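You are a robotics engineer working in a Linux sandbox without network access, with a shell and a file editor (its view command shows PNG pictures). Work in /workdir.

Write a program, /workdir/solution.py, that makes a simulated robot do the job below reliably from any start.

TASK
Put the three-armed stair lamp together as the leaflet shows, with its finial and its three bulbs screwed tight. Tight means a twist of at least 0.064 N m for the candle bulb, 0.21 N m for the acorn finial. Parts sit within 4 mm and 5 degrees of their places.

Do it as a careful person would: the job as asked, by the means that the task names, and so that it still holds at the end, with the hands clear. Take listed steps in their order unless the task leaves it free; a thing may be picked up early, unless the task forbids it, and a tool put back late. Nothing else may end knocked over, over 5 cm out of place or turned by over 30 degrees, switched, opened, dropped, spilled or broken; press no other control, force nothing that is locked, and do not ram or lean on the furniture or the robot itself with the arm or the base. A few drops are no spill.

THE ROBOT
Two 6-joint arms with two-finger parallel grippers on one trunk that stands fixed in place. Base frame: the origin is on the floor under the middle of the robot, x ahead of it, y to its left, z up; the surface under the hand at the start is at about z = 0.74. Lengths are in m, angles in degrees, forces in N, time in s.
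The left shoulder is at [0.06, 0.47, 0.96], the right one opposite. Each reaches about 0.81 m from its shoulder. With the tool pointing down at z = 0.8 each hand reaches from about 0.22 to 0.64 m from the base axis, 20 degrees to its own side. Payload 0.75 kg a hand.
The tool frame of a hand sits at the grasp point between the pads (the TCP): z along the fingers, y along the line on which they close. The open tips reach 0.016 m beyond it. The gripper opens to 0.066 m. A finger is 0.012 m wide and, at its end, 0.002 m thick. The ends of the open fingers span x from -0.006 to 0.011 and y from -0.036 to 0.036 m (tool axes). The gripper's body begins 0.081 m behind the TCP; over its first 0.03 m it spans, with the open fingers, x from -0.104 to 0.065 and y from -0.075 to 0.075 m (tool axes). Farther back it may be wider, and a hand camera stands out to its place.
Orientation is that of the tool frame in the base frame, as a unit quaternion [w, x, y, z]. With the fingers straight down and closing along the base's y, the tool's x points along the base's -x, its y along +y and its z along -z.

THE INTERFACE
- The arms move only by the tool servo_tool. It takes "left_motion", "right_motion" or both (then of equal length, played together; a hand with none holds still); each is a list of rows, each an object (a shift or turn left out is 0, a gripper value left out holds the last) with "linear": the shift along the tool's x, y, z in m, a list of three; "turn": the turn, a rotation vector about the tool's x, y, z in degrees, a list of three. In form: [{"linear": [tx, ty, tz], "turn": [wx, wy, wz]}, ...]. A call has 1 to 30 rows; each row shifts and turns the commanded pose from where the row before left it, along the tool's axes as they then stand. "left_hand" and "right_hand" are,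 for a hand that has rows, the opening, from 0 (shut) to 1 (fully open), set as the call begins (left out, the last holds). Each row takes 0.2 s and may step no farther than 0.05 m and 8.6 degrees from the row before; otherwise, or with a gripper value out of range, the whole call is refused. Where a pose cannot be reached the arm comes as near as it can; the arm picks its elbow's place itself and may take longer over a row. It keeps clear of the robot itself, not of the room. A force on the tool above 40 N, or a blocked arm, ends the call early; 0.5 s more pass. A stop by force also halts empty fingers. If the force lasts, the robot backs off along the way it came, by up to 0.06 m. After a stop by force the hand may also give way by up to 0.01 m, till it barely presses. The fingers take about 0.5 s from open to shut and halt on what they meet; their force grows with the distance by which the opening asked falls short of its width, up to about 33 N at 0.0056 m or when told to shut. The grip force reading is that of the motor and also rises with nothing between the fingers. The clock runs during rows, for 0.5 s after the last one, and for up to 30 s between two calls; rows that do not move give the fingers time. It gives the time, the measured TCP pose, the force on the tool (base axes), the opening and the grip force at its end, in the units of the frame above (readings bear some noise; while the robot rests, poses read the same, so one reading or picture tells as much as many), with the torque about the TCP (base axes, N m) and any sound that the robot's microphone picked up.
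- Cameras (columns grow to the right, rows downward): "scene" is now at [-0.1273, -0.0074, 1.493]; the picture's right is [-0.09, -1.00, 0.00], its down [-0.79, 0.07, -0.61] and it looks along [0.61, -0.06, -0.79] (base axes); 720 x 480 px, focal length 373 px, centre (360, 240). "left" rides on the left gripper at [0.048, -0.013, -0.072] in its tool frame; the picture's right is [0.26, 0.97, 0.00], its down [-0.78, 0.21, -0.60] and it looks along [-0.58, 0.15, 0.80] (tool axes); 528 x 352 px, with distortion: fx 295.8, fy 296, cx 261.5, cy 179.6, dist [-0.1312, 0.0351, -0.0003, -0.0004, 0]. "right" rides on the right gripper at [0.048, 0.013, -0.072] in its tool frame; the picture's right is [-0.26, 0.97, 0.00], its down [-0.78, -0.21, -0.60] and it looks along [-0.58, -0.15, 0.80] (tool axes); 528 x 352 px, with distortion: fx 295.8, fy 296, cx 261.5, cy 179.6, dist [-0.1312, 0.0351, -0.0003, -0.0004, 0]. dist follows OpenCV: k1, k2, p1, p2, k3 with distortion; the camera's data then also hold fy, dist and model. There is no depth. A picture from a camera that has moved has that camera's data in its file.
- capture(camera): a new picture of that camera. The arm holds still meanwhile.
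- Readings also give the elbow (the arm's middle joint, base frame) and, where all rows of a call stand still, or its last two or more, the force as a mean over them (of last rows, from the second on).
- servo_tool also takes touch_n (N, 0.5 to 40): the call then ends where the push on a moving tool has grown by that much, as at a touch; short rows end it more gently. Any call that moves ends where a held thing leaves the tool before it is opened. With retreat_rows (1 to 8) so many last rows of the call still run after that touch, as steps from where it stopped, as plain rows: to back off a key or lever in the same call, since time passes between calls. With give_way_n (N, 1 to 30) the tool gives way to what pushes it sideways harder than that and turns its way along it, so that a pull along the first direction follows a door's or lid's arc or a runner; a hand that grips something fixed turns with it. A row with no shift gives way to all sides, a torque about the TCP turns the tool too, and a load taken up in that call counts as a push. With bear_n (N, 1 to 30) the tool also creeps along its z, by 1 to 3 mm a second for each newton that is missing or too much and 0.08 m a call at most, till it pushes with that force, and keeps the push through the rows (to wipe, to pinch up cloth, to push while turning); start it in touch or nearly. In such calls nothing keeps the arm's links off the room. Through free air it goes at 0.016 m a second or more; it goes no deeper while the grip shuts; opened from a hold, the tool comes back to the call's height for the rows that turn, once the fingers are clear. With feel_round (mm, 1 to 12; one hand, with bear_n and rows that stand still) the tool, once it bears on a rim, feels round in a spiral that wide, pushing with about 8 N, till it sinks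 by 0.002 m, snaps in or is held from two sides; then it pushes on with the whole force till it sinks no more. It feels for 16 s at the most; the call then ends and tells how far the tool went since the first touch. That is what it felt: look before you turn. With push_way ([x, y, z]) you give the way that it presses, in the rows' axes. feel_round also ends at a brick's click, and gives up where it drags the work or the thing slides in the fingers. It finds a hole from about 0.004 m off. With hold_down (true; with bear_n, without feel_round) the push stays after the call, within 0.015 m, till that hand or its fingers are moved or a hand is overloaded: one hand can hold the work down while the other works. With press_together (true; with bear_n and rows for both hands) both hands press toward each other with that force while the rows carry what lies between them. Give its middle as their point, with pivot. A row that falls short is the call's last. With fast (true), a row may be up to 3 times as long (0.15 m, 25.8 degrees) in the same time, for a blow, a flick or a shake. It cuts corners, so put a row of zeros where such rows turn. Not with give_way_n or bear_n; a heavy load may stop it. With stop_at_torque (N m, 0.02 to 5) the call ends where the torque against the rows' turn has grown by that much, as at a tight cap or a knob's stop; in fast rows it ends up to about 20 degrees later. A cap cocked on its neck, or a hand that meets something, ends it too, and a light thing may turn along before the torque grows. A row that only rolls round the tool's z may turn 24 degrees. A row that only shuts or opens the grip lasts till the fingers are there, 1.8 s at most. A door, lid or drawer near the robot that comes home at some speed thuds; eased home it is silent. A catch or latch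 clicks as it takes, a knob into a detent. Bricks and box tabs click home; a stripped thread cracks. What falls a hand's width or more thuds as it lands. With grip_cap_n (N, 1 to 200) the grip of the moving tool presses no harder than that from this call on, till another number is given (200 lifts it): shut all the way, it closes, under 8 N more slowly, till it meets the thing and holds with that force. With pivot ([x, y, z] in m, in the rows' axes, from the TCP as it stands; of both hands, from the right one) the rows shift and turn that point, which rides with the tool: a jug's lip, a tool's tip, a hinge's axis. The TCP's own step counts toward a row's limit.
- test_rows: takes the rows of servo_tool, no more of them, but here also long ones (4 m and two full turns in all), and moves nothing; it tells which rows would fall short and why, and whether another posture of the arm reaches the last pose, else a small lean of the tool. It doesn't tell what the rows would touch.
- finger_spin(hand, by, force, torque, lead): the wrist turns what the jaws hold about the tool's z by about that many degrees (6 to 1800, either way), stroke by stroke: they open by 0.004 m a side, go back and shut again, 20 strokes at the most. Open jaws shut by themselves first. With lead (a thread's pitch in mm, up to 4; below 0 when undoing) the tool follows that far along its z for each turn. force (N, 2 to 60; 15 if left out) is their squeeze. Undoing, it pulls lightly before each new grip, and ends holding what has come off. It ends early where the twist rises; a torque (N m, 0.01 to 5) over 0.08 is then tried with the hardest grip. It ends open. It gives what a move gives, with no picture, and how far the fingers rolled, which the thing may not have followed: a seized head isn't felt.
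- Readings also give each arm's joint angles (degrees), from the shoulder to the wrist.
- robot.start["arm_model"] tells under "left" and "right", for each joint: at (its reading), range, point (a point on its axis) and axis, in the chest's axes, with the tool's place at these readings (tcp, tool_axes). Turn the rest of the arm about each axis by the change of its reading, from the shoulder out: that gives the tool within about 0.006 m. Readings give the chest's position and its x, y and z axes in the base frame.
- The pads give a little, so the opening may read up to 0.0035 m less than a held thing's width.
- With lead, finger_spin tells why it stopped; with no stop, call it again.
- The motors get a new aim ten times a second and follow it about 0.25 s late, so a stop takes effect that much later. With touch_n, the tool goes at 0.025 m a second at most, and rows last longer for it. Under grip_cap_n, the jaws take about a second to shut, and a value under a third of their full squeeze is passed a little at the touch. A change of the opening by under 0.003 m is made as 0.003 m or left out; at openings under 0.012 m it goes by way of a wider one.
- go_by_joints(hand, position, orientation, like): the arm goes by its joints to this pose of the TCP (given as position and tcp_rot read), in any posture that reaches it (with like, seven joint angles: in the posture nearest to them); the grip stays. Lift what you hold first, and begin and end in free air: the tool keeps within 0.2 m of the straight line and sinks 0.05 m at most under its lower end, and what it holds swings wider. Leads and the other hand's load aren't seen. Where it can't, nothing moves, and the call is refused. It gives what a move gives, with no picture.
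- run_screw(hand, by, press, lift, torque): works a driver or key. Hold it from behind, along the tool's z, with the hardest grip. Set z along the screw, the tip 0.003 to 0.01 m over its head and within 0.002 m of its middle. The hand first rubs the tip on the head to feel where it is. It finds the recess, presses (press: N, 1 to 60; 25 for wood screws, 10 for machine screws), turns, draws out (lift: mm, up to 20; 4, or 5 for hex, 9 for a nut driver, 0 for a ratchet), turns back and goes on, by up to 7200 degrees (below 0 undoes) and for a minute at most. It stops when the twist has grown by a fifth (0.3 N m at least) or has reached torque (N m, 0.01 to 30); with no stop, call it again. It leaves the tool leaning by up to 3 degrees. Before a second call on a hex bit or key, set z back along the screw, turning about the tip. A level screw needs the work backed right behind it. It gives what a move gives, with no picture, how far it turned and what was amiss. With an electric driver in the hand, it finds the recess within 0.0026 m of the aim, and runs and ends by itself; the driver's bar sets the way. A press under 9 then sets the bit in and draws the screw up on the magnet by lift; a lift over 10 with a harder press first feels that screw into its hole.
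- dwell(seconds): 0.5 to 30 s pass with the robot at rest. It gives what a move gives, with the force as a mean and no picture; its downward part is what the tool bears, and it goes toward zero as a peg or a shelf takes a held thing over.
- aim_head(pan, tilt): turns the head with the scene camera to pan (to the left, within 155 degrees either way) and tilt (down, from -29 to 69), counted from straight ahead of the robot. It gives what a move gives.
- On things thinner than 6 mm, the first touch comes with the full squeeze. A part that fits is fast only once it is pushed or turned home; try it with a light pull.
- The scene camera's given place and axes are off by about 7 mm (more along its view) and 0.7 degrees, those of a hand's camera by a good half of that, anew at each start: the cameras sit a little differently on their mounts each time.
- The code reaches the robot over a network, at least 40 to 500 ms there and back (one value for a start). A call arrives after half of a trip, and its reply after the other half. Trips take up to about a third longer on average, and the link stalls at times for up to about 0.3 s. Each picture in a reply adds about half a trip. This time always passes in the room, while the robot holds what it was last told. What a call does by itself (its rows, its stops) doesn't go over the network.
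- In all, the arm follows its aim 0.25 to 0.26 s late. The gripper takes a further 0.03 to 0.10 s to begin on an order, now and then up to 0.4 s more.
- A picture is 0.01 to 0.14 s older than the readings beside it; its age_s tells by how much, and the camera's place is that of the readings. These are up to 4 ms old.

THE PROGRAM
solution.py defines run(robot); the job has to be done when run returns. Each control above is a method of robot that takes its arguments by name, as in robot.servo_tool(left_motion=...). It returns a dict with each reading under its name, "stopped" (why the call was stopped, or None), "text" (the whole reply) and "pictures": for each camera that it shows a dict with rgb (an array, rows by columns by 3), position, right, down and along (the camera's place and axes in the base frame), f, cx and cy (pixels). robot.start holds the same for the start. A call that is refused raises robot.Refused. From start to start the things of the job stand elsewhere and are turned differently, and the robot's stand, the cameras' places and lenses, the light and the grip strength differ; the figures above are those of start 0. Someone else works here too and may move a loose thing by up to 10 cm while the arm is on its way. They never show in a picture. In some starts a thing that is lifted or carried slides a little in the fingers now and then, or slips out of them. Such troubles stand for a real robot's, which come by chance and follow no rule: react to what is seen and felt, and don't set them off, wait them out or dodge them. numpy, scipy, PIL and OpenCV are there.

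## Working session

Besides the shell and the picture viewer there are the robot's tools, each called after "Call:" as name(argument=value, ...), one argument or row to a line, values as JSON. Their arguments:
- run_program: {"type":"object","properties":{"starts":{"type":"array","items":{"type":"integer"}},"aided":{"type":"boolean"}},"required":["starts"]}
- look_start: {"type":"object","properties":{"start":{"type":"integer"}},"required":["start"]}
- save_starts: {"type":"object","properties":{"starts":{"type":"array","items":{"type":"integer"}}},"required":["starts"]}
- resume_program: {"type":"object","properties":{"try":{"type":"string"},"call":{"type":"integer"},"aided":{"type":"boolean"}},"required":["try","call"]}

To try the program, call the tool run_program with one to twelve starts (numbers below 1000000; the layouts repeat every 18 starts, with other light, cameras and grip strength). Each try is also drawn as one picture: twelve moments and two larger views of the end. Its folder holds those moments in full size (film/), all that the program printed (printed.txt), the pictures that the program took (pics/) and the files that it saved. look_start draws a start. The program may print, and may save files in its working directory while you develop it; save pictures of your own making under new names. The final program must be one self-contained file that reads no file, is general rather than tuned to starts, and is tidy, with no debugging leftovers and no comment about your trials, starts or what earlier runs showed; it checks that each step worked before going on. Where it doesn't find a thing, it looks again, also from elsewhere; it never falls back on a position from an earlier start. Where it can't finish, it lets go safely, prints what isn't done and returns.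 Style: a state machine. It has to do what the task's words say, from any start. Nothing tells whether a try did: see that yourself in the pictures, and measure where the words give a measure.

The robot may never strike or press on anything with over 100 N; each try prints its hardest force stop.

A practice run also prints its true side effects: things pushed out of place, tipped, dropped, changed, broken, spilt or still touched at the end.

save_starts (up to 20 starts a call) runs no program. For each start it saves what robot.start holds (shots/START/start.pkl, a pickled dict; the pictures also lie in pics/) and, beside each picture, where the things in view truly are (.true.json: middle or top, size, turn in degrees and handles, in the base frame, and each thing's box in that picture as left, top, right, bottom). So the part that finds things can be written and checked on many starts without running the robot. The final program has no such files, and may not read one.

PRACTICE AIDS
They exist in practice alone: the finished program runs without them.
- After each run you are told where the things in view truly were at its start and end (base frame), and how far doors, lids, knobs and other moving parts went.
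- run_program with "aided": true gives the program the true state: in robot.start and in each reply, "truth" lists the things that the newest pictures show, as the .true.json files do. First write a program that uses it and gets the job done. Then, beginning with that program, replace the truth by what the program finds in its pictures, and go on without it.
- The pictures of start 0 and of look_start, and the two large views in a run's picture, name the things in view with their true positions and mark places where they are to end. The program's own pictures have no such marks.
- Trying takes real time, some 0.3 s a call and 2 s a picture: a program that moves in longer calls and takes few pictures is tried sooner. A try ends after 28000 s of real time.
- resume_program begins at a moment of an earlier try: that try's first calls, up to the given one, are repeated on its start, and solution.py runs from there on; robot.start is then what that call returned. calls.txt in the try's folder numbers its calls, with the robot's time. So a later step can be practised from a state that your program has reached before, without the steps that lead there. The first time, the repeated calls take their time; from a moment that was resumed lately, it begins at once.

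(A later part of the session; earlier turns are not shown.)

```bash
cd /workdir && cat src/a_math.py src/b_arm.py src/c_solid.py
```

```text
import cv2
import numpy as np
from scipy import ndimage
from scipy.spatial.transform import Rotation

cv2.setNumThreads(1)

MM = 0.001
DEG = np.pi / 180
TABLE_Z = 0.74
UP = np.array([0.0, 0.0, 1.0])


class Trouble(Exception):
    """A step did not go as planned."""


# ---------------------------------------------------------------- poses

def unit(v):
    v = np.asarray(v, float)
    return v / np.maximum(np.linalg.norm(v, axis=-1, keepdims=True), 1e-12)


def norm(v):
    return float(np.linalg.norm(v))


def wrap(angle):
    return (angle + np.pi) % (2 * np.pi) - np.pi


def exp(turn):
    return Rotation.from_rotvec(turn).as_matrix()


def log(R):
    return Rotation.from_matrix(R).as_rotvec()


def pose(R=None, p=(0, 0, 0)):
    T = np.eye(4)
    if R is not None:
        T[:3, :3] = R
    T[:3, 3] = p
    return T


def shift(x=0.0, y=0.0, z=0.0):
    return pose(None, (x, y, z))


def spin(axis, angle):
    """Pose (or stack of poses) turned about the axis 0, 1 or 2."""
    c, s = np.cos(angle), np.sin(angle)
    T = np.zeros(np.shape(angle) + (4, 4)) + np.eye(4)
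    i, j = (axis + 1) % 3, (axis + 2) % 3
    T[..., i, i], T[..., i, j], T[..., j, i], T[..., j, j] = c, -s, s, c
    return T


def rx(angle):
    return spin(0, angle)


def ry(angle):
    return spin(1, angle)


def rz(angle):
    return spin(2, angle)


def inv(T):
    out = np.zeros_like(T)
    out[..., :3, :3] = np.swapaxes(T[..., :3, :3], -1, -2)
    out[..., :3, 3] = -np.einsum('...ij,...j->...i', out[..., :3, :3], T[..., :3, 3])
    out[..., 3, 3] = 1
    return out


def apply(T, points):
    points = np.asarray(points, float)
    if T.ndim == 2:
        return points @ T[:3, :3].T + T[:3, 3]
    return points @ np.swapaxes(T[..., :3, :3], -1, -2) + T[..., None, :3, 3]


def moved(T, by):
    return pose(T[:3, :3], T[:3, 3] + by)


def turned(T, turn, about):
    """T turned by a rotation vector about a point, both in the outer frame."""
    R = exp(turn)
    return pose(R, about - R @ about) @ T


def swing(a, b):
    """The shortest rotation vector that takes direction a to direction b."""
    axis = np.cross(unit(a), unit(b))
    angle = np.arctan2(norm(axis), unit(a) @ unit(b))
    if norm(axis) < 1e-9:
        axis = np.cross(a, (0.6, 0.8, 0.1))
    return unit(axis) * angle


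def along(direction, origin=(0, 0, 0)):
    """A pose whose z axis has this direction."""
    return pose(exp(swing(UP, direction)), origin)


def twist(x):
    """Pose of a small step: three turns, then three shifts."""
    return pose(exp(x[:3]), x[3:6])


def untwist(T):
    return np.r_[log(T[:3, :3]), T[:3, 3]]


def adjoint(T):
    """Takes a small step in the frame T to the same step in the outer frame."""
    A = np.zeros((6, 6))
    A[:3, :3] = A[3:, 3:] = T[:3, :3]
    A[3:, :3] = np.cross(T[:3, 3], T[:3, :3].T).T
    return A


def blend(A, B, part):
    turn = log(B[:3, :3] @ A[:3, :3].T)
    return pose(exp(turn * part) @ A[:3, :3], A[:3, 3] + part * (B[:3, 3] - A[:3, 3]))


def gap(A, B):
    """Distance and angle between two poses."""
    return norm(A[:3, 3] - B[:3, 3]), norm(log(A[:3, :3].T @ B[:3, :3]))


def lean(T):
    return float(np.arccos(np.clip(T[2, 2], -1, 1)))


def heading(v):
    return float(np.arctan2(v[1], v[0]))


def nearest_rotation(M):
    u, _, vt = np.linalg.svd(M)
    return u @ vt


def from_reading(position, quaternion):
    return pose(Rotation.from_quat(np.roll(quaternion, -1)).as_matrix(), position)


def from_picture(picture):
    return pose(nearest_rotation(np.array([picture[k] for k in ('right', 'down', 'along')]).T), picture['position'])


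# ---------------------------------------------------------------- the arms' kinematics

UPPER_ARM, ELBOW_OFFSET, FOREARM, WRIST_TO_TCP = 0.3, 0.05955, 0.3, 0.1998
JOINT_LOW = np.array([-168, -98, 22, -165, -99, -168]) * DEG
JOINT_HIGH = np.array([168, 66, 172, 165, 120, 168]) * DEG
FULL_OPENING = 0.066
TOOL_DOWN = ry(np.pi)


def shoulder(side):
    return np.array([0.06, 0.47 * side, 0.96])


def links(side, q):
    """The frames after each of the six joints, for one posture or a stack of them."""
    frame, frames = shift(*shoulder(side)), []
    for step in (rz(-side * q[..., 0]), ry(q[..., 1]), shift(ELBOW_OFFSET, 0, UPPER_ARM) @ ry(q[..., 2]),
                 shift(z=FOREARM) @ rz(-side * q[..., 3]), ry(q[..., 4]),
                 rz(-side * q[..., 5]) @ shift(z=WRIST_TO_TCP)):
        frame = frame @ step
        frames.append(frame)
    return frames


def joint_twists(side, q):
    """Columns: the tool's turn about the base's origin and its shift, per radian of each joint."""
    frames = links(side, q)
    axes = np.array([f[:3, 1] if j in (1, 2, 4) else -side * f[:3, 2] for j, f in enumerate(frames)])
    return np.hstack([axes, np.cross([f[:3, 3] for f in frames], axes)]).T


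def postures(side, T):
    """Both wrist solutions for each tool pose, as (..., 2, 6); NaN where the wrist is out of reach."""
    d = T[..., :3, 3] - WRIST_TO_TCP * T[..., :3, 2] - shoulder(side)
    span, upper = np.linalg.norm(d, axis=-1), np.hypot(UPPER_ARM, ELBOW_OFFSET)
    azimuth, slope = np.arctan2(d[..., 1], d[..., 0]), np.arccos(d[..., 2] / span)
    with np.errstate(invalid='ignore'):
        above = np.arccos((upper ** 2 + span ** 2 - FOREARM ** 2) / (2 * upper * span))
        below = np.arccos((FOREARM ** 2 + span ** 2 - upper ** 2) / (2 * FOREARM * span))
    lift = slope - above - np.arctan2(ELBOW_OFFSET, UPPER_ARM)
    M = inv(rz(azimuth) @ ry(slope + below)) @ T
    roll, twirl = np.arctan2(M[..., 1, 2], M[..., 0, 2]), np.arctan2(M[..., 2, 1], -M[..., 2, 0])
    bend = np.arccos(np.clip(M[..., 2, 2], -1, 1))
    return np.stack([np.stack([-side * azimuth, lift, slope + below - lift, wrap(flip - side * roll),
                               sign * bend, wrap(flip - side * twirl)], -1)
                     for flip, sign in ((0, 1), (np.pi, -1))], -2)


def within_limits(q):
    return np.all((q > JOINT_LOW) & (q < JOINT_HIGH), -1)


def tool_facing(yaw, pitch=0.0, roll=0.0):
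    """Tool orientation with its camera looking toward yaw and its fingers swung up that way by pitch."""
    return rz(yaw) @ ry(-np.asarray(pitch)) @ TOOL_DOWN @ rz(roll)


# ---------------------------------------------------------------- solids

GREEN, BRASS, WOOD, WHITE, BROWN, BLACK, STEEL = range(7)
EDGE_STEP = 1.2 * MM
CUBE = np.array([(x, y, z) for x in (-1, 1) for y in (-1, 1) for z in (-1, 1)])


def steps(length, spacing=EDGE_STEP, least=1):
    n = max(least, int(np.ceil(length / spacing - 0.01)))
    return (np.arange(n) + 0.5) / n


def edge_rows(point, tangent, face_a, face_b, convex, sharp):
    """Edge samples: point, tangent, the normals of the two faces, and two flags."""
    shape = np.broadcast_shapes(*(np.shape(v) for v in (point, tangent, face_a, face_b)))
    columns = [np.broadcast_to(v, shape).reshape(-1, 3) for v in (point, tangent, face_a, face_b)]
    return np.hstack(columns + [np.tile([convex, sharp], (len(columns[0]), 1))])


class Lathe:
    """A turned solid. The outline (radius, height in mm) runs out along the bottom and in along the top."""

    hollow = False

    def __init__(self, outline, material, T=np.eye(4), sides=48):
        self.outline = np.array(outline, float) * MM
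        self.material, self.T, self.sides = material, T, sides

    def edges(self):
        def ring(r, z, angle):
            r, z, angle = np.broadcast_arrays(r, z, angle)
            return np.stack([r * np.cos(angle), r * np.sin(angle), z], -1)

        corners = self.outline
        runs = np.roll(corners, -1, 0) - corners
        normals = unit(runs[:, ::-1] * [1, -1])
        seams = 2 * np.pi * np.arange(self.sides)[:, None] / self.sides
        half = np.pi / self.sides
        rows = []
        for (r, z), run, before, after in zip(corners, runs, np.roll(normals, 1, 0), normals):
            if r > 0:
                angle = 2 * np.pi * steps(2 * np.pi * r, least=16)
                rows.append(edge_rows(ring(r, z, angle), ring(1, 0, angle + np.pi / 2), ring(*before, angle),
                                      ring(*after, angle), before[0] * after[1] > before[1] * after[0],
                                      before @ after < 0.75))
            if after[0] > 0.05:
                t = steps(norm(run))
                rows.append(edge_rows(ring(r + t * run[0], z + t * run[1], seams), ring(*unit(run), seams),
                                      ring(*after, seams - half), ring(*after, seams + half), 1, 0))
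        return np.vstack(rows)

    def pieces(self):
        out = rz(np.arange(12) * np.pi / 6)[:, :3, 0]
        return [np.vstack([r0 * out + z0 * UP, r1 * out + z1 * UP])
                for (r0, z0), (r1, z1) in zip(self.outline, self.outline[1:]) if z1 > z0]

    def distance(self, points):
        points = apply(inv(self.T), points)
        r, z = np.hypot(points[:, 0], points[:, 1]), points[:, 2]
        best, inside = np.full(len(r), 1.0), np.zeros(len(r), bool)
        for (r0, z0), (r1, z1) in zip(self.outline, np.roll(self.outline, -1, 0)):
            if r0 == 0 and r1 == 0:
                continue
            dr, dz = r1 - r0, z1 - z0
            t = np.clip(((r - r0) * dr + (z - z0) * dz) / (dr * dr + dz * dz), 0, 1)
            best = np.minimum(best, (r - r0 - t * dr) ** 2 + (z - z0 - t * dz) ** 2)
            if dz:
                inside ^= ((z0 > z) != (z1 > z)) & (r < r0 + (z - z0) * dr / dz)
        return np.sqrt(best) * np.where(inside, -1, 1)


class Block:
    """A box between the given limits in mm; as a hollow, it is cut out of the other solids."""

    def __init__(self, x, y, z, material, T=np.eye(4), hollow=False):
        limits = np.array([x, y, z], float) * MM
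        self.half = (limits[:, 1] - limits[:, 0]) / 2
        self.material, self.T, self.hollow = material, T @ shift(*limits.mean(1)), hollow

    def edges(self):
        axes, rows = np.eye(3), []
        for k in range(3):
            run = (2 * steps(2 * self.half[k]) - 1)[:, None] * self.half[k] * axes[k]
            for a in (axes[k - 1], -axes[k - 1]):
                for b in (axes[k - 2], -axes[k - 2]):
                    points = run + (a + b) * self.half
                    if self.hollow:
                        rows.append(edge_rows(points, axes[k], a, -b, 1, 1))
                        rows.append(edge_rows(points, axes[k], b, -a, 1, 1))
                    else:
                        rows.append(edge_rows(points, axes[k], a, b, 1, 1))
        return np.vstack(rows)

    def pieces(self):
        return [CUBE * self.half]

    def distance(self, points):
        q = np.abs(apply(inv(self.T), points)) - self.half


class Wedge:
    """A solid between two level rectangles, each given as (x0, x1, y0, y1, z) in mm."""

    hollow = False

    def __init__(self, low, high, material, T=np.eye(4)):
        self.material, self.T = material, T
        self.corners = np.array([[(x0, y0, z), (x1, y0, z), (x1, y1, z), (x0, y1, z)]
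                                 for x0, x1, y0, y1, z in (low, high)], float) * MM
        bottom, top = self.corners
        self.sides = unit(np.cross(np.roll(bottom, -1, 0) - bottom, top - bottom))

    def edges(self):
        bottom, top = self.corners
        rows = []
        for k in range(4):
            for a, b, face in ((bottom[k], top[k], self.sides[k - 1]), (bottom[k], bottom[k - 3], -UP),
                               (top[k], top[k - 3], UP)):
                rows.append(edge_rows(a + steps(norm(b - a), 0.6 * MM)[:, None] * (b - a), unit(b - a),
                                      self.sides[k], face, 1, 1))
        return np.vstack(rows)

    def pieces(self):
        return [self.corners.reshape(8, 3)]

    def distance(self, points):
        points = apply(inv(self.T), points)
        bottom, top = self.corners
        planes = np.c_[points @ self.sides.T - np.sum(self.sides * bottom, 1),
                       bottom[0, 2] - points[:, 2], points[:, 2] - top[0, 2]]
        return planes.max(1)


class Bore:
    """A round blind hole, cut from above out of the other solids; sizes in mm."""

    hollow = True

    def __init__(self, radius, floor, mouth, material, T):
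        self.radius, self.floor, self.mouth = radius * MM, floor * MM, mouth * MM
        self.material, self.T = material, T

    def edges(self):
        out = rz(2 * np.pi * steps(2 * np.pi * self.radius))[:, :3, 0]
        return edge_rows(out * self.radius + self.mouth * UP, np.cross(UP, out), UP, -out, 1, 1)

    def distance(self, points):
        points = apply(inv(self.T), points)
        return np.maximum(np.hypot(points[:, 0], points[:, 1]) - self.radius, self.floor - points[:, 2])


def tube(path, radius, material):
    """Round-ended pieces along a path of (x, z) points in mm."""
    pieces = []
    for (x0, z0), (x1, z1) in zip(path, path[1:]):
        length = np.hypot(x1 - x0, z1 - z0)
        cap = [(radius * np.sin(a), radius * np.cos(a)) for a in np.arange(4) * np.pi / 6]
        outline = [(r, -h) for r, h in cap] + [(r, length + h) for r, h in cap[::-1]]
        pieces.append(Lathe(outline, material, along((x1 - x0, 0, z1 - z0), (x0 * MM, 0, z0 * MM)), 32))
    return pieces


class Shape:
    """A part made of solids, with its edges, a distance field and sample points on its skin."""

    def __init__(self, solids, grid=1.0 * MM):
        self.solids = solids
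        rows = self.raw_edges()
        rows = rows[self.real_edges(rows)]
        self.point, self.tangent, self.face_a, self.face_b = (rows[:, i:i + 3] for i in (0, 3, 6, 9))
        self.convex, self.sharp, self.material = rows[:, 12] > 0, rows[:, 13] > 0, rows[:, 14].astype(int)
        low, high = self.point.min(0), self.point.max(0)
        self.centre = (low + high) / 2
        self.radius = float(np.linalg.norm(self.point - self.centre, axis=1).max())
        spaced = np.unique(np.rint(self.point / (4 * grid)), axis=0, return_index=True)[1]
        spaced = np.random.default_rng(0).permutation(spaced)
        self.skin, self.skin_material = self.point[spaced], self.material[spaced]
        self.pieces = [(apply(solid.T, piece), solid.material)
                       for solid in solids if not solid.hollow for piece in solid.pieces()]
        self.grid, self.origin = grid, low - 4 * MM
        size = np.ceil((high + 4 * MM - self.origin) / grid).astype(int) + 1
        layer = np.indices(size[1:]).reshape(2, -1).T
        self.field = np.array([self.exact_distance(self.origin + grid * np.c_[np.full(len(layer), i), layer])
                               for i in range(size[0])], np.float32).reshape(size)

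    def raw_edges(self):
        rows = []
        for solid in self.solids:
            e = solid.edges()
            vectors = (e[:, 3:12].reshape(-1, 3) @ solid.T[:3, :3].T).reshape(-1, 9)
            rows.append(np.c_[apply(solid.T, e[:, :3]), vectors, e[:, 12:], np.full(len(e), solid.material)])
        return np.vstack(rows)

    def real_edges(self, rows):
        """Those samples that lie on the skin, with air outside both their faces."""
        point, a, b = rows[:, :3], rows[:, 6:9], rows[:, 9:12]
        inward = np.where(rows[:, 12:13] > 0, -0.3 * MM, 0.3 * MM)
        keep = self.exact_distance(point - 0.3 * MM * unit(a + b)) < 0
        for first, second in ((a, b), (b, a)):
            beside = inward * unit(second - first * np.sum(first * second, 1, keepdims=True)) * rows[:, 13:14]
            keep &= self.exact_distance(point + 0.3 * MM * first + beside) > 0.1 * MM
        return keep

    def exact_distance(self, points):
        best = np.full(len(points), 1.0)
        for solid in self.solids:
            d = solid.distance(points)
            best = np.maximum(best, -d) if solid.hollow else np.minimum(best, d)
        return best

    def distance(self, points):
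        """Distance from the skin (below 0 inside); outside the field it is estimated from its border."""
        cells = (points.reshape(-1, 3) - self.origin) / self.grid
        clipped = np.clip(cells, 0, np.array(self.field.shape) - 1)
        inner = ndimage.map_coordinates(self.field, clipped.T, order=1, prefilter=False)
        outer = np.linalg.norm(cells - clipped, axis=1) * self.grid
        far = np.sqrt(np.maximum(inner - 4 * MM, 0) ** 2 + (outer + 4 * MM) ** 2)
        return np.where(outer > 0, np.maximum(far, inner), inner).reshape(points.shape[:-1])

    def blocks(self, points, eye, start=1.5 * MM):
        """Whether the part stands between each point and the eye (all in the part's frame)."""
        way = unit(eye - points)
        middle = np.sum((self.centre - points) * way, 1)
        chord = self.radius ** 2 - np.sum((self.centre - points) ** 2, 1) + middle ** 2
        chord = np.sqrt(np.maximum(chord, 0))
        t = np.maximum(middle - chord, start)
        end = np.minimum(middle + chord, np.linalg.norm(eye - points, axis=1))
        hit = np.zeros(len(points), bool)
        live = np.flatnonzero(t < end)
        while len(live):
            d = self.distance(points[live] + t[live, None] * way[live])
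            hit[live[d < -0.15 * MM]] = True
            t[live] += np.maximum(d, 1.5 * MM)
            live = live[(t[live] < end[live]) & ~hit[live]]
        return hit
```

```bash
cd /workdir && cat src/d_parts.py src/e_view.py
```

```text
# ---------------------------------------------------------------- the parts (sizes in mm)

HUB_TOP, ROD_TOP, ARM_SPAN, SOCKET_TOP = 87.3, 188.0, 108.85, 117.2
SLOTS = [rz(k * 2 * np.pi / 3) for k in range(3)]
BULB_HOLES = [shift(x * MM) for x in (-57.7, 0, 57.7)]
ARM_POCKETS = [shift(x * MM, -49.8 * MM) for x in (-80, 0, 80)]
YAWS = 24


def foot_solids():
    solids = [Lathe([(0, 0), (70, 0), (70, 7.1), (56, 15.4), (21.9, 25.6), (14.8, 38.4), (14.3, 47.8), (12.4, 54.2),
                     (29.1, 54.9), (37.9, 61.1), (37.9, HUB_TOP), (0, HUB_TOP)], BRASS, sides=64)]
    for T in SLOTS:
        for top, beyond in ((HUB_TOP, 37.9), (HUB_TOP + 30, 58)):
            solids += [Block((12.7, 28.7), (-8, 8), (64, top), BRASS, T, hollow=True),
                       Block((26.7, beyond), (-4.8, 4.8), (75.4, top), BRASS, T, hollow=True)]
    return solids + [Lathe([(0, 85), (3.8, 85), (3.8, 186.5), (2.8, ROD_TOP), (0, ROD_TOP)], STEEL)]


def arm_solids():
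    """The origin is the middle of the socket's top; the square block lies toward -x."""
    bend = [(-82.3, -35.4), (-60.5, -35.4), (-42, -58.6), (-16.3, -59.8), (-1.1, -51.7), (0, -39.5)]
    return [Block((-96, -80.3), (-7.8, 7.8), (-50.7, -29.9), BRASS), *tube(bend, 4.1, BRASS),
            Lathe([(0, -39.5), (5, -39.5), (10.6, -31.5), (26.8, -30), (26.8, -21.3), (25, -21.3), (25, -29),
                   (0, -29)], BRASS),
            Lathe([(0, -30), (10.6, -30), (10.6, 0), (6.3, 0), (6.3, -15), (0, -15)], WHITE)]


def cover_solids():
    return [Lathe([(4.3, 0), (39, 0), (39, 4.5), (30, 7.1), (12.4, 15), (12.7, 24.3), (10.9, 28), (4.3, 28)], BRASS,
                  sides=64)]


def column_solids():
    return [Lathe([(4.3, 0), (13.9, 0), (13.9, 3.4), (9.5, 10.4), (12.6, 34), (8.5, 50.6), (13, 55.7), (13.8, 60),
                   (4.3, 60)], BROWN)]


def finial_solids():
    return [Lathe([(0, 14), (4.3, 14), (4.3, 0), (9.7, 0), (9.7, 3.8), (6.6, 5.8), (13.3, 10.1), (14.4, 17.5),
                   (12.9, 26.1), (8, 33.7), (0, 38)], BRASS)]


def bulb_solids():
    return [Lathe([(0, 0), (3.5, 0), (5.4, 1.6), (5.4, 14.6), (0, 14.6)], STEEL),
            Lathe([(0, 13.6), (7.9, 13.6), (12.3, 23.3), (13.5, 35.7), (12.9, 43.7), (8.8, 60.4), (2, 71.6), (0, 74)],
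                  WHITE)]


def shade_solids():
    outside = [(22.8, 0), (23.3, 10), (27.5, 22.4), (29, 34.2), (28.6, 53.2), (27.2, 64.9), (29.5, 80)]
    return [Lathe(outside + [(r - 2.7, z) for r, z in outside[::-1]], WHITE)]


def bulb_holder_solids():
    return [Block((-100, 100), (-22, 22), (0, 20), WOOD)] + [Bore(6.4, 5, 20, WOOD, T) for T in BULB_HOLES]


def arm_holder_solids():
    solids = [Block((-118, 118), (-69, 69), (0, 6.7), WOOD)]
    for T in ARM_POCKETS:
        solids += [Block((-15.1, 15.1), (-15.1, 15.1), (5.7, 34.1), WOOD, T),
                   Block((-9, 9), (-9, 9), (12, 34.1), WOOD, T, hollow=True),
                   Block((-9, 9), (-9, 9), (12, 43), WOOD, T, hollow=True),
                   Block((-6.1, 6.1), (52.9, 65.1), (5.7, 11.4), WOOD, T)]
    return solids


def leaflet_solids():
    """The origin is the middle of the lower front edge; the sheet leans toward +x."""
    return [Wedge((0, 193, -210, 210, 0), (149, 193, -210, 210, 262), WHITE)]


def finger_solids():
    half = FULL_OPENING / MM / 2
    return [Wedge((-21.1, 19.8, half + 4.9, half + 24.6, -40), (-1.7, 8.2, half - 0.26, half + 1.32, 16), BLACK),
            Wedge((-21.1, 19.8, -half - 24.6, -half - 4.9, -40), (-1.7, 8.2, -half - 1.32, -half + 0.26, 16), BLACK)]


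def resting(shape, up):
    """The pose on the table in which this direction of the shape points up, its middle over the origin."""
    T = pose(exp(swing(up, UP))) @ shift(*-shape.centre)
    return shift(z=-apply(T, shape.point)[:, 2].min()) @ T


class Kind:
    """A sort of thing: its shape, the ways in which it rests, and the grasps that suit it.

    Each hold gives a height on the thing's axis, how far beyond the TCP that point lies, the width there (all mm),
    and the least and greatest tilt of the hand from the axis (degrees).
    """

    def __init__(self, name, solids, count, grid=1.0, ups=(UP,), holds=(), squeeze=200, is_round=True):
        self.name, self.count, self.is_round, self.squeeze = name, count, is_round, squeeze
        self.shape = Shape(solids, grid * MM)
        self.material = np.bincount(self.shape.material).argmax()
        self.rests = [resting(self.shape, up) for up in ups]
        coloured = np.flatnonzero(self.shape.skin_material != STEEL)[:120]
        self.probes, self.probe_material = self.shape.skin[coloured], self.shape.skin_material[coloured]
        if name == 'leaflet':
            self.probes = np.array([(0.568 * z, y, z) for z in np.linspace(0.005, 0.25, 10)
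                                    for y in np.linspace(-0.2, 0.2, 12)])
        self.roughness = (5 if name == 'leaflet' else 0.15) * MM
        self.yaw_step = np.clip(10 * MM / self.shape.radius, 4 * DEG, 20 * DEG)
        rows = np.array([(height * MM, depth * MM, width * MM, pitch * DEG, yaw * DEG)
                         for height, depth, width, least, most in holds
                         for pitch in np.arange(-135, 136, 7.5) if least <= abs(pitch) <= most
                         for yaw in np.arange(YAWS) * 360 / YAWS]).reshape(-1, 5)
        self.height, self.depth, self.width, self.pitch, self.yaw = rows.T
        self.grasps = tool_facing(self.yaw, self.pitch)
        self.grasps[:, :3, 3] = np.outer(self.height, UP) - self.depth[:, None] * self.grasps[:, :3, 2]

    def yaws(self, rest):
        """The turns about the upright in which a rest looks different."""
        if self.is_round and lean(rest) < 1 * DEG:
            return [0.0]
        least, most = {'leaflet': (-32, 33), 'foot': (0, 120), 'bulb holder': (0, 180)}.get(self.name, (0, 360))
        return np.arange(least * DEG, most * DEG, self.yaw_step)

    def rest_error(self, degrees, millimetres):
        """Turns and shifts by which a thing may differ from a rest, given those in the table's plane."""
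        tilt, height = {'arm': (8, 6), 'bulb': (2, 1), 'finial': (8, 1), 'leaflet': (1, 1)}.get(self.name, (0.15, 0.2))
        return np.r_[np.array([tilt, tilt, degrees]) * DEG, np.array([millimetres, millimetres, height]) * MM]

    def stable_rests(self, thing):
        """The rests in which a thing of this kind can be left on the table."""
        if self.name == 'arm':
            return [resting(self.shape, thing.T[2, :3])] if lean(thing.T) > 20 * DEG else []
        return self.rests[:1] if self.name == 'shade' else self.rests


def catalogue():
    side, nearly_side = (-1, 0, 0), (-1, 0, 0.07)
    fallen = [(x, sign * y, z) for x, y, z in ((0.04, 0.82, 0.57), (0.2, 0.98, 0), (0.21, 0.77, -0.6))
              for sign in (1, -1)]
    kinds = [
        Kind('leaflet', leaflet_solids(), 1, grid=6, is_round=False),
        Kind('arm holder', arm_holder_solids(), 1, grid=2, is_round=False),
        Kind('bulb holder', bulb_holder_solids(), 1, grid=2, is_round=False),
        Kind('foot', foot_solids(), 1, grid=1.5, holds=[(104, 8, 7.6, 30, 60)], is_round=False),
        Kind('shade', shade_solids(), 3, ups=(UP, nearly_side), holds=[(66, 4, 58, 0, 45), (45, 4, 58, 30, 60)],
             squeeze=16),
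        Kind('arm', arm_solids(), 3, ups=(UP, *fallen), holds=[(-10, 7, 21.2, 0, 75)], is_round=False),
        Kind('cover', cover_solids(), 1, holds=[(23, 9.5, 25, 0, 45)]),
        Kind('bulb', bulb_solids(), 3, ups=(nearly_side,), holds=[(36, 9, 27, 0, 135)], squeeze=16),
        Kind('column', column_solids(), 1, ups=(UP, side), holds=[(48, 2, 27, 0, 30), (34, 9, 25, 30, 135)]),
        Kind('finial', finial_solids(), 1, ups=(side, UP), holds=[(18, 9, 28.6, 0, 135)])]
    return {kind.name: kind for kind in kinds}


# ---------------------------------------------------------------- pictures

# Colours against that of the table: material, share, then mean and spread of log(r/g), log(b/g) and log(g).
PALETTE = [(GREEN, 3.0, (0, 0, -0.1), (0.04, 0.06, 0.4)),
           (BRASS, 1.0, (0.42, -0.85, -0.3), (0.15, 0.35, 0.6)),
           (BRASS, 0.1, (0.15, -0.3, 0.4), (0.08, 0.2, 0.15)),
           (WOOD, 0.5, (0.42, -0.35, -0.2), (0.08, 0.12, 0.4)),
           (WHITE, 1.0, (0.12, 0.1, 0.25), (0.05, 0.08, 0.3)),
           (BROWN, 0.3, (0.75, -0.3, -1.7), (0.2, 0.3, 0.4)),
           (BLACK, 1.0, (0.1, 0.15, -1.3), (0.07, 0.1, 0.45))]


def table_colour(rgb):
    """Median colour of the green table top, or None where too little of it shows."""
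    v = cv2.blur(rgb, (5, 5))[::4, ::4].reshape(-1, 3) + 1.0
    a, b = np.log(v[:, 0] / v[:, 1]), np.log(v[:, 2] / v[:, 1])
    green = (v[:, 1] > 60) & (v[:, 1] < 235) & (a < 0.01) & (a > -0.4) & (b < 0.05) & (b > -0.4) & (a + b < -0.14)
    return np.median(v[green], 0) if green.mean() > 0.02 else None


def material_shares(colour):
    """For each pixel and material, how well the colour speaks for it, from 0 to 1."""
    r, g, b = cv2.split(colour + np.float32(0.03))
    features = np.log(r / g), np.log(b / g), np.log(g)
    share = np.zeros(g.shape + (7,), np.float32)
    for material, weight, mean, spread in PALETTE:
        miss = sum(((f - m) / s) ** 2 for f, m, s in zip(features, mean, spread))
        share[..., material] += weight / float(np.prod(spread)) * np.exp(-0.5 * miss)
    share /= share.sum(2, keepdims=True) + 1e-3
    share[..., STEEL] = 1 - share[..., GREEN] - 0.5 * share[..., BRASS]
    share[..., [BRASS, WOOD]] += 0.4 * share[..., [WOOD, BRASS]]
    return share


class View:
    """One picture with its camera: lens, pose T in the base frame, and what each pixel is made of."""

    def __init__(self, picture, T, table):
        self.rgb = np.ascontiguousarray(picture['rgb'])
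        self.height, self.width = self.rgb.shape[:2]
        self.focal = np.array([picture['f'], picture.get('fy', picture['f'])])
        self.middle = np.array([picture['cx'], picture['cy']]) - 0.5
        self.dist = np.array(picture.get('dist', np.zeros(5)), float)
        self.T = T
        colour = cv2.GaussianBlur(self.rgb.astype(np.float32), (0, 0), 0.7) / np.float32(table)
        r, g, b = cv2.split(colour)
        self.signal = cv2.merge([(r + g + b) / 3, 2.0 * (r - g), 1.2 * (g - b)])
        self.share = material_shares(colour)
        self.robot_depth = np.full((self.height, self.width), 9, np.float32)

    def project(self, points):
        """Pixels of points given in the camera's frame."""
        xy = points[..., :2] / np.maximum(points[..., 2:], 0.005)
        k1, k2, p1, p2, _ = self.dist
        x, y = xy[..., 0], xy[..., 1]
        r2 = np.minimum(x * x + y * y, 2.5)
        bend = 1 + r2 * (k1 + k2 * r2)
        return self.middle + self.focal * np.stack([x * bend + 2 * p1 * x * y + p2 * (r2 + 2 * x * x),
                                                    y * bend + 2 * p2 * x * y + p1 * (r2 + 2 * y * y)], -1)

    def pixels(self, points):
        return self.project(apply(inv(self.T), points))

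    def rays(self, pixels):
        """Directions in the base frame through these pixels."""
        seen = (np.asarray(pixels, float) - self.middle) / self.focal
        xy = seen
        for _ in range(6):
            r2 = np.sum(xy * xy, -1, keepdims=True)
            xy = seen / (1 + r2 * (self.dist[0] + self.dist[1] * r2))
        return unit(np.concatenate([xy, np.ones_like(xy[..., :1])], -1) @ self.T[:3, :3].T)

    def on_level(self, pixels, z):
        """Where the rays through these pixels meet the level plane at height z."""
        rays = self.rays(pixels)
        return self.T[:3, 3] + rays * ((z - self.T[2, 3]) / np.minimum(rays[..., 2:], -1e-3))

    def covered_by(self, points, grow):
        """The pixels of a convex piece given by its corners in the base frame, and its least depth."""
        points = apply(inv(self.T), points)
        points = points[points[:, 2] > 0.004]
        covered = np.zeros((self.height, self.width), np.uint8)
        if len(points) >= 3:
            outline = cv2.convexHull(np.clip(np.rint(self.project(points)), -9999, 9999).astype(np.int32))
            cv2.fillConvexPoly(covered, outline, 1)
            cv2.polylines(covered, [outline], True, 1, 1 + 2 * grow)
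        return covered > 0, np.float32(points[:, 2].min(initial=9))

    def hide_behind(self, points, grow):
        """Notes a convex piece of the robot."""
        covered, depth = self.covered_by(points, grow)
        np.minimum(self.robot_depth, depth, out=self.robot_depth, where=covered)

    def cells(self, pixels):
        return (np.clip(np.rint(pixels[..., 1]), 0, self.height - 1).astype(int),
                np.clip(np.rint(pixels[..., 0]), 0, self.width - 1).astype(int))

    def clear(self, pixels, depth=8.0, margin=2):
        """Whether points at these pixels and depths lie in the picture and not behind the robot."""
        inside = np.all((pixels >= margin) & (pixels < (self.width - margin, self.height - margin)), -1)
        return inside & (self.robot_depth[self.cells(pixels)] > depth)

    def share_at(self, pixels, material):
        return self.share[(*self.cells(pixels), material)]


# ---------------------------------------------------------------- fitting shapes to pictures

class Contour:
    """The edges of a shape that a view should show, and where the picture has them."""

    def __init__(self, view, shape, T, others=(), spacing=3.0):
        self.view, self.shape = view, shape
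        local = inv(view.T) @ T
        eye = inv(local)[:3, 3]
        a = np.sum(shape.face_a * (eye - shape.point), 1)
        b = np.sum(shape.face_b * (eye - shape.point), 1)
        rim = (a * b < 0) & shape.convex
        index = np.flatnonzero(rim | (shape.sharp & (a > 0) & (b > 0)))
        points = apply(local, shape.point[index])
        pixels = view.project(points)
        keep = view.clear(pixels, points[:, 2], 3) & (points[:, 2] > 0.02)
        index, pixels = index[keep], pixels[keep]
        outward = unit(shape.face_a[index] + shape.face_b[index])
        lifted = shape.point[index] + 0.3 * MM * outward
        keep = ~shape.blocks(lifted, eye)
        for other, place in others:
            into = inv(place) @ T
            keep[keep] = ~other.blocks(apply(into, lifted[keep]), apply(into, eye), 2.5 * MM)
        cells = (pixels[keep] // spacing).astype(int) @ [1, 1000]
        chosen = np.flatnonzero(keep)[np.unique(cells, return_index=True)[1]]
        self.index = index[chosen]
        self.point, self.rim, self.material = shape.point[self.index], rim[self.index], shape.material[self.index]
        self.depth = apply(local, self.point)[:, 2]
        pixels = pixels[chosen]
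        run = unit(view.project(apply(local, self.point + 0.1 * MM * shape.tangent[self.index])) - pixels)
        out = view.project(apply(local, self.point + 0.1 * MM * outward[chosen])) - pixels
        self.normal = run[:, ::-1] * [1, -1]
        self.normal *= np.where(np.sum(self.normal * out, 1) < 0, -1, 1)[:, None]
        self.found = pixels
        self.weight = np.zeros(len(pixels))

    def __len__(self):
        return len(self.point)

    def search(self, T, reach):
        """Looks across each edge, up to reach pixels either way, for the likeliest change of colour."""
        view = self.view
        pixels = view.pixels(apply(T, self.point))
        offsets = np.arange(-int(np.ceil(reach)) - 2, int(np.ceil(reach)) + 3)
        line = pixels[:, None] + offsets[:, None] * self.normal[:, None]
        signal = cv2.remap(view.signal, line.astype(np.float32), None, cv2.INTER_LINEAR, None, cv2.BORDER_REPLICATE)
        change = np.linalg.norm(signal[:, 2:] - signal[:, :-2], axis=2)
        before, here, after = change[:, :-2], change[:, 1:-1], change[:, 2:]
        peak = (here >= before) & (here > after)
        at = offsets[2:-2] + 0.5 * (after - before) / np.maximum(2 * here - before - after, 1e-6) * peak
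        contrast = here / (0.25 + signal[:, 2:-2, 0])
        own = view.share_at(line, self.material[:, None])
        inner, outer = np.maximum(own[:, :-4], own[:, 1:-3]), own[:, 4:]
        likely = np.where(self.rim[:, None], (0.15 + 0.85 * inner) * (1 - 0.5 * outer),
                          0.1 + 0.5 * np.minimum(inner, outer))
        quality = peak * likely * contrast ** 2 / (contrast ** 2 + 0.1 ** 2)
        quality *= view.clear(line[:, 2:-2], self.depth[:, None])
        best = np.argmax(quality * np.exp(-0.5 * (at / (0.7 * reach)) ** 2), 1)
        rows = np.arange(len(self))
        self.found = pixels + (at[rows, best] * peak[rows, best])[:, None] * self.normal
        self.weight = quality[rows, best]

    def misses(self, T):
        return np.sum((self.view.pixels(apply(T, self.point)) - self.found) * self.normal, 1)

    def flow(self, T):
        """How each edge's pixel moves as the shape takes a small step in its own frame: (n, 2, 6)."""
        here = self.view.pixels(apply(T, self.point))
        by_shift = np.stack([self.view.pixels(apply(T, self.point + 1e-5 * e)) - here for e in np.eye(3)], 2) / 1e-5
        return np.concatenate([np.cross(self.point[:, None], by_shift), by_shift], 2)

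    def slopes(self, T):
        return np.einsum('ni,nik->nk', self.normal, self.flow(T))

    def doubt(self, T, spread):
        """How many pixels the edges may be off, for a pose of this covariance."""
        slopes = self.slopes(T)
        return float(np.sqrt(np.percentile(np.sum(slopes @ spread * slopes, 1), 85)))

    def support(self, T):
        """Share of the expected edges that the picture bears out, from 0 to 1."""
        self.search(T, 2.5)
        met = np.minimum(self.weight / np.where(self.rim, 0.4, 0.3), 1) * np.exp(-0.5 * (self.misses(T) / 1.2) ** 2)
        worth = np.where(self.rim, 1.0, 0.4)
        return float(met @ worth / worth.sum())

    def outline_score(self, T, steps_tried, width):
        """For each small step of the pose: how much more of the shape's colour lies inside its rim than outside."""
        rim = np.flatnonzero(self.rim & (self.material != STEEL))
        rim = rim[::1 + len(rim) // 120]
        pixels = self.view.pixels(apply(T, self.point[rim])) + np.einsum('nik,sk->sni', self.flow(T)[rim], steps_tried)
        inside, outside = (self.view.share_at(pixels + way * self.normal[rim], self.material[rim])
                           for way in (-width, width))
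        return np.sum((inside * (1 - 0.7 * outside)) * self.view.clear(pixels, self.depth[rim]), 1) / max(len(rim), 1)


class Fit:
    """The pose near a guess at which a shape's edges best meet those of a picture.

    The guess has the covariance spread, in the shape's frame. The picture alone says: rows @ step = values.
    """

    LEAST_EDGES = 12

    def __init__(self, view, shape, guess, spread, others, is_round=False, begin=None):
        self.view, self.shape, self.guess, self.is_round = view, shape, guess, is_round
        self.step = np.zeros(6) if begin is None else begin
        self.support, self.edges, self.surprise = 0.0, 0, 0.0
        firmness = np.linalg.inv(spread + 1e-12 * np.eye(6))
        reach = None
        for _ in range(3):
            self.contour = Contour(view, shape, self.T, others)
            if len(self.contour) < self.LEAST_EDGES:
                return
            reach = reach or np.clip(2.5 * self.contour.doubt(self.T, spread), 3, 8)
            before = view.pixels(apply(self.T, self.contour.point))
            for _ in range(3):
                self.contour.search(self.T, reach)
                for _ in range(2):
                    H, g = self.normal_equations(max(0.7, reach / 4))
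                    self.step = self.step - np.linalg.solve(H + firmness, g + firmness @ self.step)
                reach = max(2.5, 0.7 * reach)
            if np.abs(view.pixels(apply(self.T, self.contour.point)) - before).max() < 1.5:
                break
        self.support, self.edges = self.contour.support(self.T), len(self.contour)
        self.surprise = float(self.step @ firmness @ self.step)
        H, g = self.normal_equations(0.7)
        strength, axes = np.linalg.eigh(H)
        useful = strength > 1.0
        self.rows = np.sqrt(strength[useful])[:, None] * axes.T[useful]
        self.values = self.rows @ self.step - axes.T[useful] @ g / np.sqrt(strength[useful])

    @property
    def T(self):
        return self.guess @ twist(self.step)

    def normal_equations(self, scale):
        misses, slopes = self.contour.misses(self.T), self.contour.slopes(self.T)
        if self.is_round:
            slopes[:, 2] = 0
        weight = self.contour.weight / (1 + (misses / scale) ** 2) / scale ** 2
        return slopes.T @ (slopes * weight[:, None]), slopes.T @ (weight * misses)

    def noise(self, roughness):
        """Covariance of the values: pixel noise, and the part of the error that no number of edges takes away."""
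        seen = apply(self.T, self.contour.point)
        middle = seen.mean(0)
        size = np.sqrt(2 * np.mean(np.sum((seen - middle) ** 2, 1)))
        distance = norm(middle - self.view.T[:3, 3])
        blur = roughness + 0.25 * distance / self.view.focal[0]
        frame = along(middle - self.view.T[:3, 3], middle)
        spread = self.rows @ adjoint(inv(self.T) @ frame) * (blur * np.array([1.5 / size, 1.5 / size, 0.7 / size,
                                                                              1, 1, distance / size]))
        return np.eye(len(self.rows)) + spread @ spread.T


def best_fit(view, shape, guess, spread, others, is_round, rng):
    """A Fit that, where the guess is vague, first tries many poses by colour."""
    contour = Contour(view, shape, guess, others)
    if len(contour) < Fit.LEAST_EDGES:
        return None
    doubt = contour.doubt(guess, spread)
    beginnings = [np.zeros(6)]
    if doubt > 2.5:
        root = np.linalg.cholesky(spread + 1e-12 * np.eye(6))
        flow = contour.flow(guess)[::1 + len(contour) // 20]
        draws = 1.2 * rng.standard_normal((int(min(4000, 100 * doubt)), 6))
        score = contour.outline_score(guess, draws @ root.T, np.clip(doubt / 3, 2, 4)) - 0.004 * np.sum(draws ** 2, 1)
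        for _ in range(3):
            best = draws[np.argmax(score)]
            score[np.linalg.norm(flow @ root @ (draws - best).T, axis=1).mean(0) < 5] = -1
            for size in (min(0.5, 4 / doubt), min(0.3, 2 / doubt)):
                near = np.vstack([best, best + size * rng.standard_normal((200, 6))])
                best = near[np.argmax(contour.outline_score(guess, near @ root.T, 2) - 0.004 * np.sum(near ** 2, 1))]
            beginnings.append(root @ best)
    fits = [Fit(view, shape, guess, spread, others, is_round, begin) for begin in beginnings]
    return max(fits, key=lambda fit: fit.support * min(1, fit.edges / len(contour) + 0.2) - 0.004 * fit.surprise)
```

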